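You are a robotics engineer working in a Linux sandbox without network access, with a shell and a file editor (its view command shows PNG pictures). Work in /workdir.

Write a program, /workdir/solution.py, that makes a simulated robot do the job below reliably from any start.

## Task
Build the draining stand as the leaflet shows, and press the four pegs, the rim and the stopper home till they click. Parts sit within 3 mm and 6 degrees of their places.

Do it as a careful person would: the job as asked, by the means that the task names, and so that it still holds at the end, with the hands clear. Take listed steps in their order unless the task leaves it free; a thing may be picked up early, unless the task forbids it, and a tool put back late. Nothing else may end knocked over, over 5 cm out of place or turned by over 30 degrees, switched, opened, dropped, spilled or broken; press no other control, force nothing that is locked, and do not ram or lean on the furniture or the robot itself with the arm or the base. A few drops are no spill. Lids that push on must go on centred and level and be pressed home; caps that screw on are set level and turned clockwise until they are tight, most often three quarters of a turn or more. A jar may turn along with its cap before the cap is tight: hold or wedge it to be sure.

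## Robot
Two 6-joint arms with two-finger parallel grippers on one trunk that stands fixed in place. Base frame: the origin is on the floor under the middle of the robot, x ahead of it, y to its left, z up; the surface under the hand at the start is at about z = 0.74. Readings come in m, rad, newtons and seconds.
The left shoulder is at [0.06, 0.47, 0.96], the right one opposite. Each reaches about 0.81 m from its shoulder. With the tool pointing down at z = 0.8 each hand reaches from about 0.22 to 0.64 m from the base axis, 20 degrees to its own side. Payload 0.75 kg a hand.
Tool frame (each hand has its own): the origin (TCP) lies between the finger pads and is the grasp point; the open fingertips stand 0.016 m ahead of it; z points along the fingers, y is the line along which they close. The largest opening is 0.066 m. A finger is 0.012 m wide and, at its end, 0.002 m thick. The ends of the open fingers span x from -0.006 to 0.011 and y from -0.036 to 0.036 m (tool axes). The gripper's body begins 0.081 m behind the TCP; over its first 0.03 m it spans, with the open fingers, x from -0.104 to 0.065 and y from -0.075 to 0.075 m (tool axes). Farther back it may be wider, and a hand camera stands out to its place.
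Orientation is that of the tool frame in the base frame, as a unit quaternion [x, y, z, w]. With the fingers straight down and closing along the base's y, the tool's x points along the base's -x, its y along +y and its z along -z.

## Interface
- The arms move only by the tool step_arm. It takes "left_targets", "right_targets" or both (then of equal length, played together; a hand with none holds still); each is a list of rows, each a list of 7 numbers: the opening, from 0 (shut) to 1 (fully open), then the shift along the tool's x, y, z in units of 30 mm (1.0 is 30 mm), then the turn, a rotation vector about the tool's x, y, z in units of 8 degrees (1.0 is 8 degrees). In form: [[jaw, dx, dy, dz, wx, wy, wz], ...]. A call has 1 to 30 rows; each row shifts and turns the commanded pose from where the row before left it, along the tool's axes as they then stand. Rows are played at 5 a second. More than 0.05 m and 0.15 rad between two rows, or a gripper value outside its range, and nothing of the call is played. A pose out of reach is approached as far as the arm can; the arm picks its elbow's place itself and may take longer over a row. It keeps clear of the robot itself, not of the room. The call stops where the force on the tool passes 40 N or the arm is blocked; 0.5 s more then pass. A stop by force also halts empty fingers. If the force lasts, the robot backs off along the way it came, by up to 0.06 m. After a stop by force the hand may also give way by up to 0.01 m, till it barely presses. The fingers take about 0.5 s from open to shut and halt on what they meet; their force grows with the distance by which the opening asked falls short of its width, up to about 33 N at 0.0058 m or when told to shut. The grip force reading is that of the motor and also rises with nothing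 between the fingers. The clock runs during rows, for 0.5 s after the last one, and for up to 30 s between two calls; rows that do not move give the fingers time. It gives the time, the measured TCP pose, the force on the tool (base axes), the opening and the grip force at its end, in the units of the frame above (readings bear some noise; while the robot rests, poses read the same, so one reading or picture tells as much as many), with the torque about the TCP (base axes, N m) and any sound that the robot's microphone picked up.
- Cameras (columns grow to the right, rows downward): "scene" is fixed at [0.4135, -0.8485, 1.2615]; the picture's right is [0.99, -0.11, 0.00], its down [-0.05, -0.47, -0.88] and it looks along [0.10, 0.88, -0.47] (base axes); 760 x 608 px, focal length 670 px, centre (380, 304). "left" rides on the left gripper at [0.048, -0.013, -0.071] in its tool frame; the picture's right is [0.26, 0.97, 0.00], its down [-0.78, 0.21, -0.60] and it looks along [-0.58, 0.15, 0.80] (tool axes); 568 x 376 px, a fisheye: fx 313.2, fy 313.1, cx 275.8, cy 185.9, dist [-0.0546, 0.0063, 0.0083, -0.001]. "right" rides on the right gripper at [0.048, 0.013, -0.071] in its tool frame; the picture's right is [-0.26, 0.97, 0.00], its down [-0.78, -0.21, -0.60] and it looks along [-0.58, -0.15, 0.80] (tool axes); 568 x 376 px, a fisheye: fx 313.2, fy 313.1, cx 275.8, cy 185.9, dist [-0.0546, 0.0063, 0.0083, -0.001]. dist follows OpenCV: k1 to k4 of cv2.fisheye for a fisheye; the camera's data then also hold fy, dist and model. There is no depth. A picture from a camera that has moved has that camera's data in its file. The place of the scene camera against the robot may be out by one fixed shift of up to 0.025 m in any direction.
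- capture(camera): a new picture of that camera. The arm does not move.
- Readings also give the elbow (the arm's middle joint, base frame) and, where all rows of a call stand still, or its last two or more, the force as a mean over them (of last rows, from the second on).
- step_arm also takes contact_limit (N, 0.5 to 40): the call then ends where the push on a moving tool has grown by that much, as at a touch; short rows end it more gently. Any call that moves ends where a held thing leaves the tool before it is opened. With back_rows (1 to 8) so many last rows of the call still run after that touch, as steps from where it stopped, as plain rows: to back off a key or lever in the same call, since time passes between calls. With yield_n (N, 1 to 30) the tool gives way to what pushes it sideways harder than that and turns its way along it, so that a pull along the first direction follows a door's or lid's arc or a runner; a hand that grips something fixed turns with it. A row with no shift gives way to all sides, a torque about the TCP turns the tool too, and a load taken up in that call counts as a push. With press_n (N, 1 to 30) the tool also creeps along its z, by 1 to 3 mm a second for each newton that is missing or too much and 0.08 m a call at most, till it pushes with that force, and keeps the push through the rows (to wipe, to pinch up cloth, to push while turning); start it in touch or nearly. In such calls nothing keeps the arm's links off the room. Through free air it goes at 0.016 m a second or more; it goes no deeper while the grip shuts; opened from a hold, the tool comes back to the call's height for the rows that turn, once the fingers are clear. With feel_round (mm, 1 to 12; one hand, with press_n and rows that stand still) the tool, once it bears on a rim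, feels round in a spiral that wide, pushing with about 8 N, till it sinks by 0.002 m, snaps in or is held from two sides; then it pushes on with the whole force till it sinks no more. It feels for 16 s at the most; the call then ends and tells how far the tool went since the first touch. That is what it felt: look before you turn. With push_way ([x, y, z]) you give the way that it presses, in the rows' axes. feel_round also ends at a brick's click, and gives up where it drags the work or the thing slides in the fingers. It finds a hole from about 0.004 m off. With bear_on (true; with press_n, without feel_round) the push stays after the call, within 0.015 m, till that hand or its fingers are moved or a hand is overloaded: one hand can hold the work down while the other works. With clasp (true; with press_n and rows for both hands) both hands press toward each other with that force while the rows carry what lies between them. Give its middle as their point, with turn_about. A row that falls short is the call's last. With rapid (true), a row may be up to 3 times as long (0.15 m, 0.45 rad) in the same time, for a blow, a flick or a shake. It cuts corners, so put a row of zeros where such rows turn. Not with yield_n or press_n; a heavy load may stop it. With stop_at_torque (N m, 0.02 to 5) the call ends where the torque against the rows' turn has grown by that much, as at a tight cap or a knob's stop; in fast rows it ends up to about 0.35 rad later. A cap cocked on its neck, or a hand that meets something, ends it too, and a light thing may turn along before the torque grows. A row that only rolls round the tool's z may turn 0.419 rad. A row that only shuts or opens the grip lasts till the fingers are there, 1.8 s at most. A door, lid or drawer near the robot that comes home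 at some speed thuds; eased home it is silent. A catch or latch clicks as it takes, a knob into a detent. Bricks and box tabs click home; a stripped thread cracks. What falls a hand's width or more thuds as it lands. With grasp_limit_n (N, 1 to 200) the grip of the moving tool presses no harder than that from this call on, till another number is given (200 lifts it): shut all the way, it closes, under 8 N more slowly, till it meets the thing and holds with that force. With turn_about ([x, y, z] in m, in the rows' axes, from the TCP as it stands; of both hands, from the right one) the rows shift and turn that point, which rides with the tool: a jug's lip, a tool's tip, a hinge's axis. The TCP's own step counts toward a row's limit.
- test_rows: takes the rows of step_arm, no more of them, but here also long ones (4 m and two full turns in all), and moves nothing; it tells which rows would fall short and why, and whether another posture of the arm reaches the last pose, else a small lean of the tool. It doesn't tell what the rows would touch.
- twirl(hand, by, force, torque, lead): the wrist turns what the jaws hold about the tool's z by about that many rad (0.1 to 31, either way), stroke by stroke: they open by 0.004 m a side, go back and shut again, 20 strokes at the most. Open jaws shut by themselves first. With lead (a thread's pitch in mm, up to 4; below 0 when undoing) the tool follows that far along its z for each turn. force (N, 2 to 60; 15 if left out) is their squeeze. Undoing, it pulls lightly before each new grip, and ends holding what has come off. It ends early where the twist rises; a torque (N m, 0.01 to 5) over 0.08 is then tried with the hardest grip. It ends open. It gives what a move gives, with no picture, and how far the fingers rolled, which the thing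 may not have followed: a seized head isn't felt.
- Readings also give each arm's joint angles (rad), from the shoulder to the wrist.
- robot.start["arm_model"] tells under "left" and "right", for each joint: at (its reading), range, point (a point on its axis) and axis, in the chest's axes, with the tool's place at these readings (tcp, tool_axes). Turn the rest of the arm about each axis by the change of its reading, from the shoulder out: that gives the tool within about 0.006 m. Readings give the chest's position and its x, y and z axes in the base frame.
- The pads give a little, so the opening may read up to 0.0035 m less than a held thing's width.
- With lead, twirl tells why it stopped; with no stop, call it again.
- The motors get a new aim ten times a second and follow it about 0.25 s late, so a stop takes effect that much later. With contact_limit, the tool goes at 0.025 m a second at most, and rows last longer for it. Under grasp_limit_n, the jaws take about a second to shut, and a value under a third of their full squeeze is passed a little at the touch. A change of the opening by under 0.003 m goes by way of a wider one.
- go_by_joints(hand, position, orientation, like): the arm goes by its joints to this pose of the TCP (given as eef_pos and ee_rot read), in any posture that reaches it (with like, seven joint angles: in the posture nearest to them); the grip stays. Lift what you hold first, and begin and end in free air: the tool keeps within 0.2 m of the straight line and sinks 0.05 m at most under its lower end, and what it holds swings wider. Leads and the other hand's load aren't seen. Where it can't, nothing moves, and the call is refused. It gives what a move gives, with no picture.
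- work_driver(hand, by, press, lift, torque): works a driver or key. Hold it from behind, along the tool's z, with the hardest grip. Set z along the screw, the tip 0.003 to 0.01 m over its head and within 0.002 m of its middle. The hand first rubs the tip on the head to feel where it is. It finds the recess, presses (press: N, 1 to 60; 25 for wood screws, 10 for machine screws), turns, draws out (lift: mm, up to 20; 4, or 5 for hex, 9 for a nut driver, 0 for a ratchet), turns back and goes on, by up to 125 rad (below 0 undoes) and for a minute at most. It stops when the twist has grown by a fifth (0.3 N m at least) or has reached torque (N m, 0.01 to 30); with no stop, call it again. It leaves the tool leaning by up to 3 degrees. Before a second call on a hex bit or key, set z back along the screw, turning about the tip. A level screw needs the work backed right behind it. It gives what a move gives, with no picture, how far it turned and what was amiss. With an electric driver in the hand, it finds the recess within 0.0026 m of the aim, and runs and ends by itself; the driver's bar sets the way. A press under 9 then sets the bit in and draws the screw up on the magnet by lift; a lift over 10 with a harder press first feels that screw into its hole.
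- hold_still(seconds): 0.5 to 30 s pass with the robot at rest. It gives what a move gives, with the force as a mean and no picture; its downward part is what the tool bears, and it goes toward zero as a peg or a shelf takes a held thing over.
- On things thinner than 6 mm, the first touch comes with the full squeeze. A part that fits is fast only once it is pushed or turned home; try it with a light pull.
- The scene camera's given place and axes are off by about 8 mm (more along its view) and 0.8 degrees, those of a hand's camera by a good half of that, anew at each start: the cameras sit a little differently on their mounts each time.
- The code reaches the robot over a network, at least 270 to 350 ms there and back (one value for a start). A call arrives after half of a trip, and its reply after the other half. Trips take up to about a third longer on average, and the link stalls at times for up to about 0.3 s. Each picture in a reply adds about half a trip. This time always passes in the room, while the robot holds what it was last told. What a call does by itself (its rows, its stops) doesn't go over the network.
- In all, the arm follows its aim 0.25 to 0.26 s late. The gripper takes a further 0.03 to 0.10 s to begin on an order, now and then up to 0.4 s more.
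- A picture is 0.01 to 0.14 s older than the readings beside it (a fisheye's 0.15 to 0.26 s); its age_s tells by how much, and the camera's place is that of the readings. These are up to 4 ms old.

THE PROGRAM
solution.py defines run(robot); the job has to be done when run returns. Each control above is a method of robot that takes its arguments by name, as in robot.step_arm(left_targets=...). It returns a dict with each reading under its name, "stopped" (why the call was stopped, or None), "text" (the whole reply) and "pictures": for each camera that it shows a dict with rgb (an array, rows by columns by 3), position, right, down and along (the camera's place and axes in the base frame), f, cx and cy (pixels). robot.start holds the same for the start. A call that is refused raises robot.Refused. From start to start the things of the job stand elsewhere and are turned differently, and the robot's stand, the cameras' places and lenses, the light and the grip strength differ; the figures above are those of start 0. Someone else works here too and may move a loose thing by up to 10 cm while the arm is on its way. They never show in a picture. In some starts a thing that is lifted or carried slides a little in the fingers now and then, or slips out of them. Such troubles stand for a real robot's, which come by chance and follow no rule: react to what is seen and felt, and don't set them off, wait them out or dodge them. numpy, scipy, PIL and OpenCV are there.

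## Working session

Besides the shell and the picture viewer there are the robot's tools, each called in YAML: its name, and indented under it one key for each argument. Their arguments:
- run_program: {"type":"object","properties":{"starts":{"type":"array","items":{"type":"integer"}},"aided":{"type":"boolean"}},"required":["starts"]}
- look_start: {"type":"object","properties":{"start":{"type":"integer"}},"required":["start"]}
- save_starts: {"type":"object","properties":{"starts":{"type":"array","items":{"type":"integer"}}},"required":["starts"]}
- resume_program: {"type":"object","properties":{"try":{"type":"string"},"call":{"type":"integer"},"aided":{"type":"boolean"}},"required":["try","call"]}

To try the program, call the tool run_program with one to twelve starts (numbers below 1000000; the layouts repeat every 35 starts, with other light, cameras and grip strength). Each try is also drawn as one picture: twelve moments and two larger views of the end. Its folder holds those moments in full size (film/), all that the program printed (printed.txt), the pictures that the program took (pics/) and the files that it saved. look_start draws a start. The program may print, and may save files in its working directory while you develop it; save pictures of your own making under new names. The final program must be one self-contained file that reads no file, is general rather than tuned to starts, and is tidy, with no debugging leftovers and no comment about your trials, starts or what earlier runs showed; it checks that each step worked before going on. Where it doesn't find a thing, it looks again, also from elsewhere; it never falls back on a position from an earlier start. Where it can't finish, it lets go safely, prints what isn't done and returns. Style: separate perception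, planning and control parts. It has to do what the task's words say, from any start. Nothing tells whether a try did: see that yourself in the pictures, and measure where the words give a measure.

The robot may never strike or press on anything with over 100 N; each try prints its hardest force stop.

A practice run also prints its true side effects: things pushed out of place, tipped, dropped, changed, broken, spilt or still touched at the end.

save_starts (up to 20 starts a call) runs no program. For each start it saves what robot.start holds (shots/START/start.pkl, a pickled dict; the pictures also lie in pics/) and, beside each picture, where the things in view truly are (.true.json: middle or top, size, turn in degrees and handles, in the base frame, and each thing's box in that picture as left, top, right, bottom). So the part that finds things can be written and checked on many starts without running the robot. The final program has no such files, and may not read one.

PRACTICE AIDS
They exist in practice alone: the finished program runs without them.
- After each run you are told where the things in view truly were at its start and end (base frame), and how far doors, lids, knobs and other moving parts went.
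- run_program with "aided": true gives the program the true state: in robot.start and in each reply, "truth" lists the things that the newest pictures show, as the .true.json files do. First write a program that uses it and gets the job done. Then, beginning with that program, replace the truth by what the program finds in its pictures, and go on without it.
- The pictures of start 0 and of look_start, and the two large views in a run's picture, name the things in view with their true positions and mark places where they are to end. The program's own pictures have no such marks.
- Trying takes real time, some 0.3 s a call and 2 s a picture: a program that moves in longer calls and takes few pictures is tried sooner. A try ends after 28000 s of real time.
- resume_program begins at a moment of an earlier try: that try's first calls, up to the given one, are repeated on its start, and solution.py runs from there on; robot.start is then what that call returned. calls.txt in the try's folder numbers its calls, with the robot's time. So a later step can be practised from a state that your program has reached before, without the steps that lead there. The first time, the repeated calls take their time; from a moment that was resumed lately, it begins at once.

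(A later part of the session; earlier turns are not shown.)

View /tmp/end_033.png

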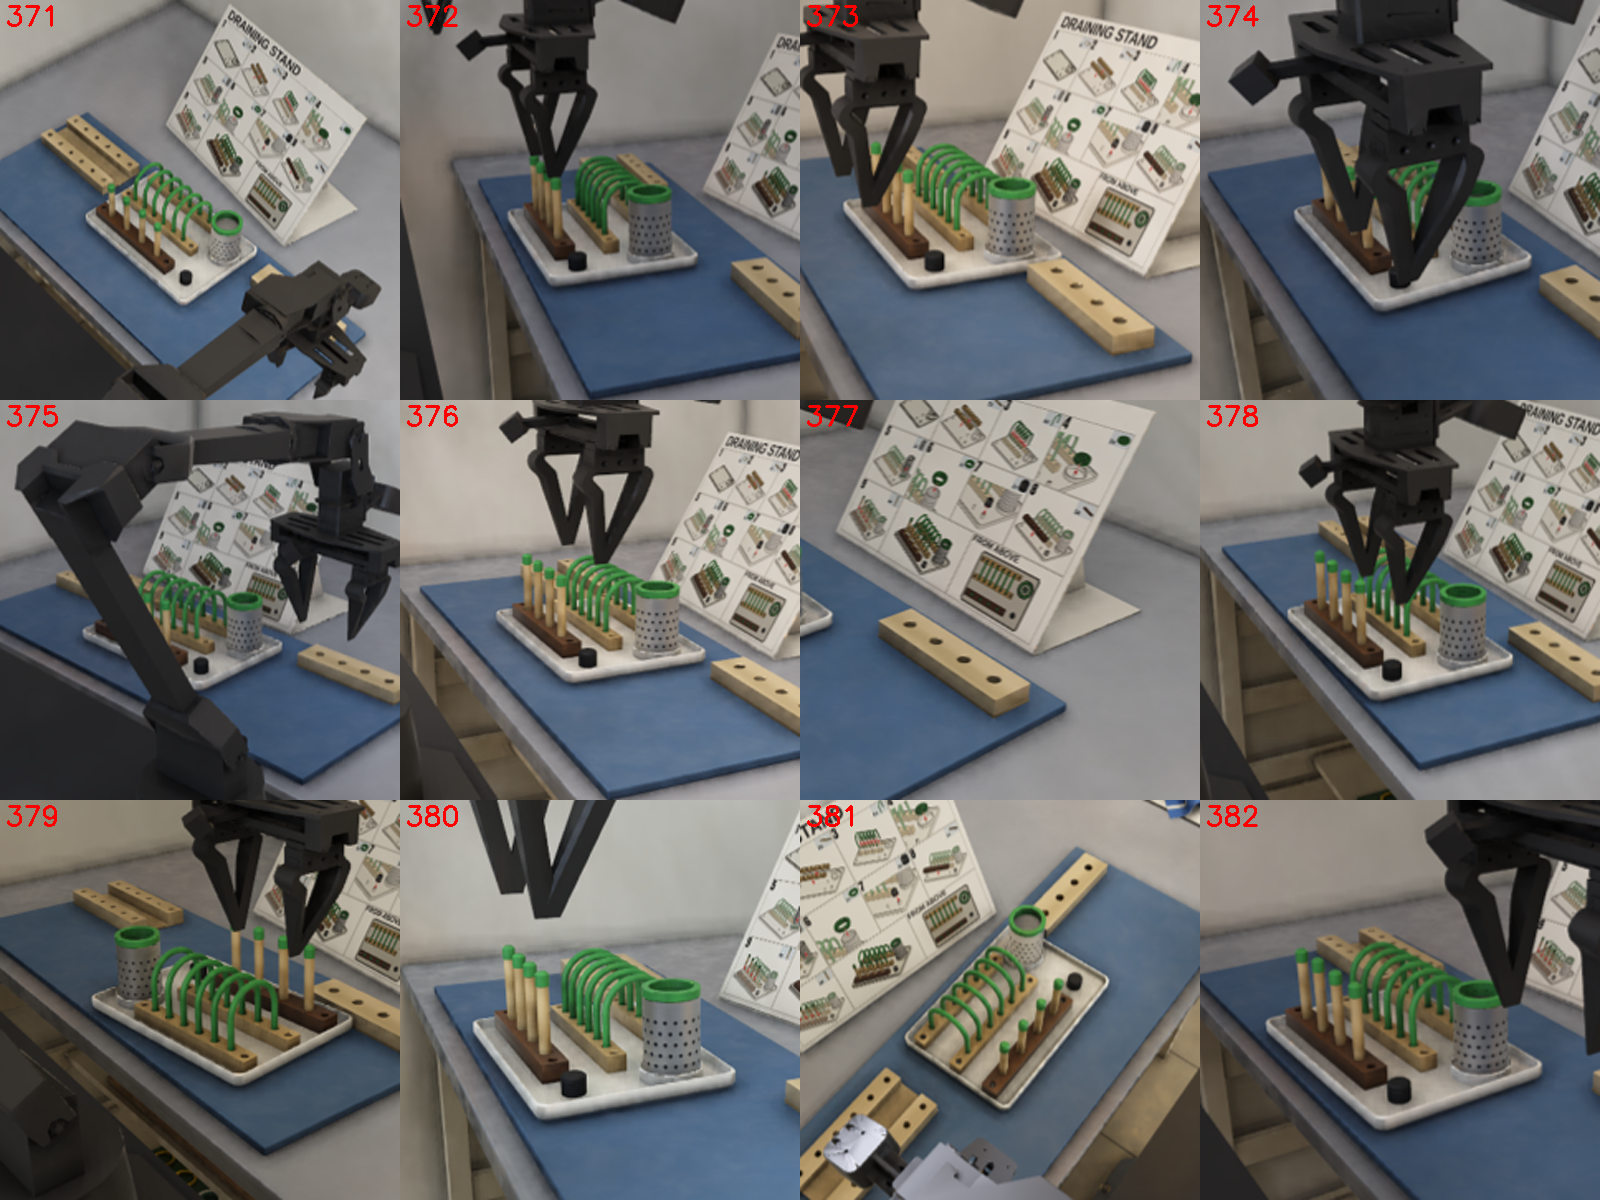

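View /tmp/end5.png

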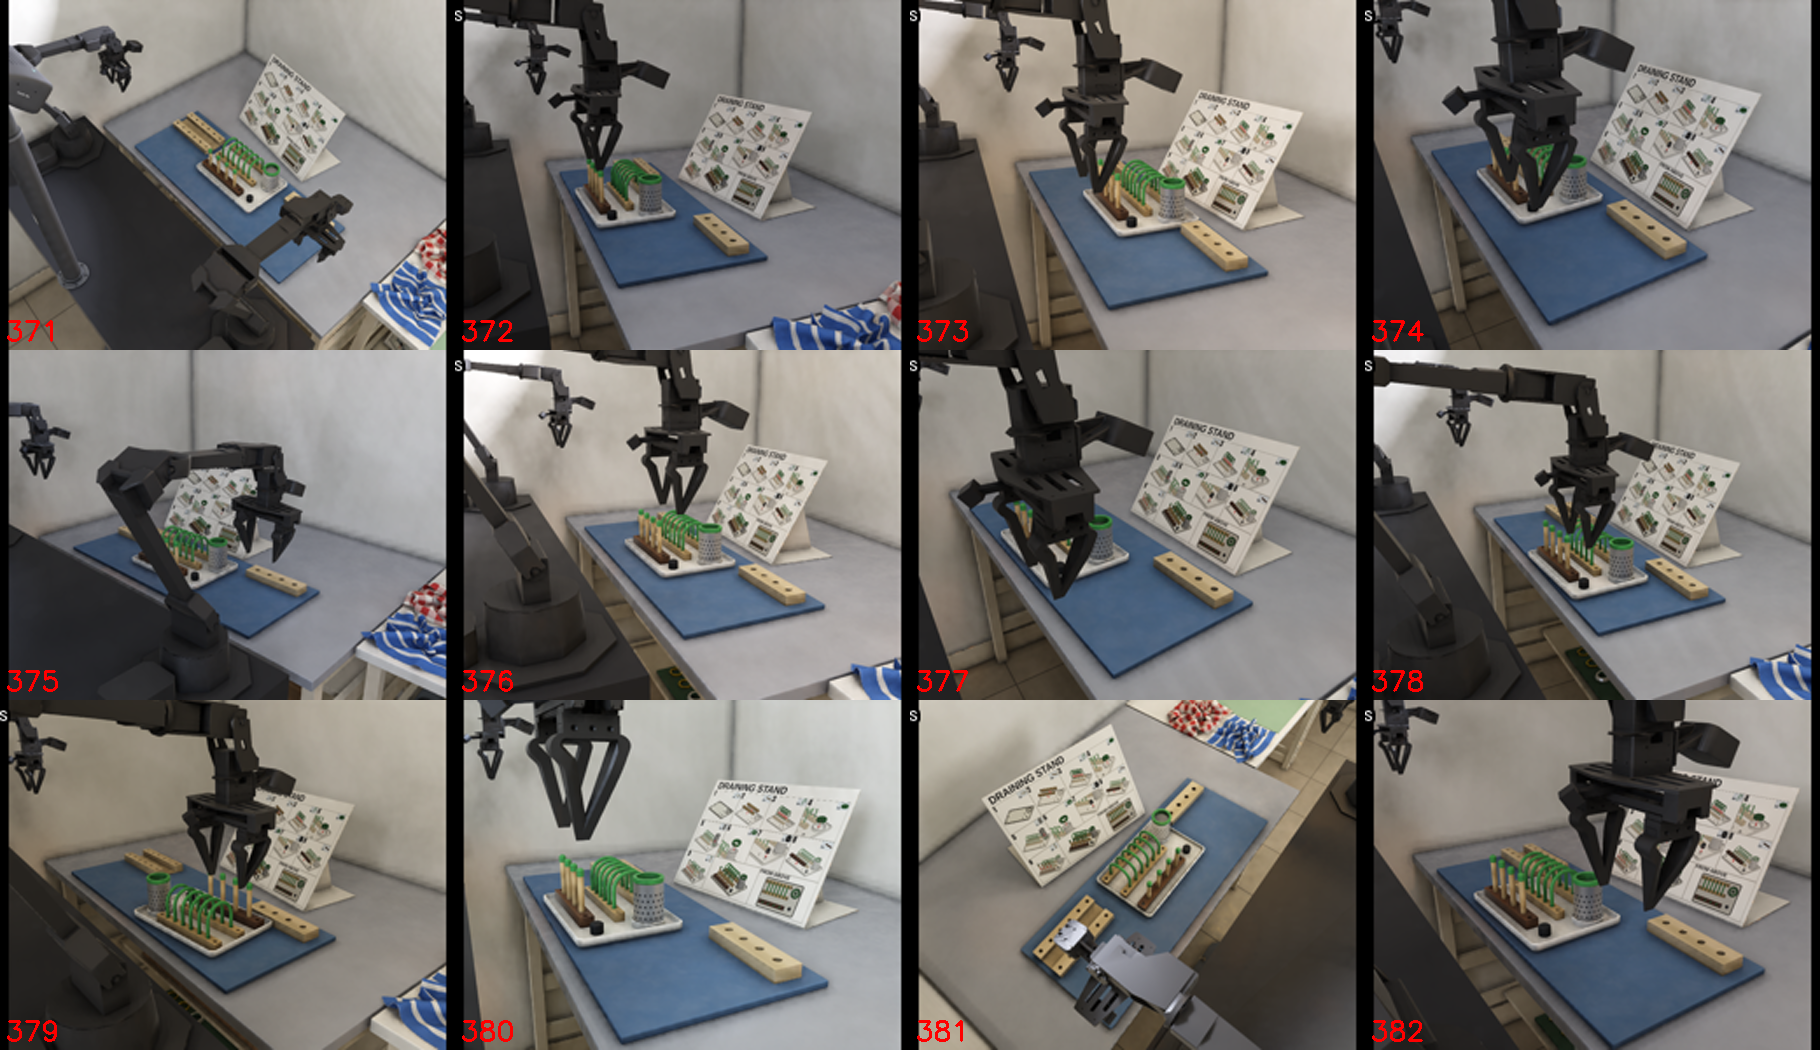

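```bash
cd /workdir && cat > /tmp/lastpics.py <<'E'
import cv2,glob,sys,numpy as np
run=sys.argv[1]
ds=sorted(glob.glob(f'/workdir/runs/{run}_*'))
for half in (0,1):
    tiles=[]
    for d in ds[half*6:half*6+6]:
        for cam in ('left','right'):
            f=sorted(glob.glob(d+f'/pics/*_{cam}.png'),key=lambda p:int(p.split('/')[-1].split('_')[0]))[-1]
            t=cv2.imread(f); t=cv2.resize(t,(568,376))
            cv2.putText(t,d.split('start')[1]+' '+cam,(5,25),0,0.8,(0,0,255),2); tiles.append(t)
    while len(tiles)<12: tiles.append(np.zeros_like(tiles[0]))
    cv2.imwrite(f'/tmp/last_{run}_{half}.png',np.vstack([np.hstack(tiles[k:k+3]) for k in range(0,12,3)]))
E
python /tmp/lastpics.py 033; ls runs/033_start371 | head
```

```text
calls.txt
film
film.png
pics
printed.txt
solution.py
```

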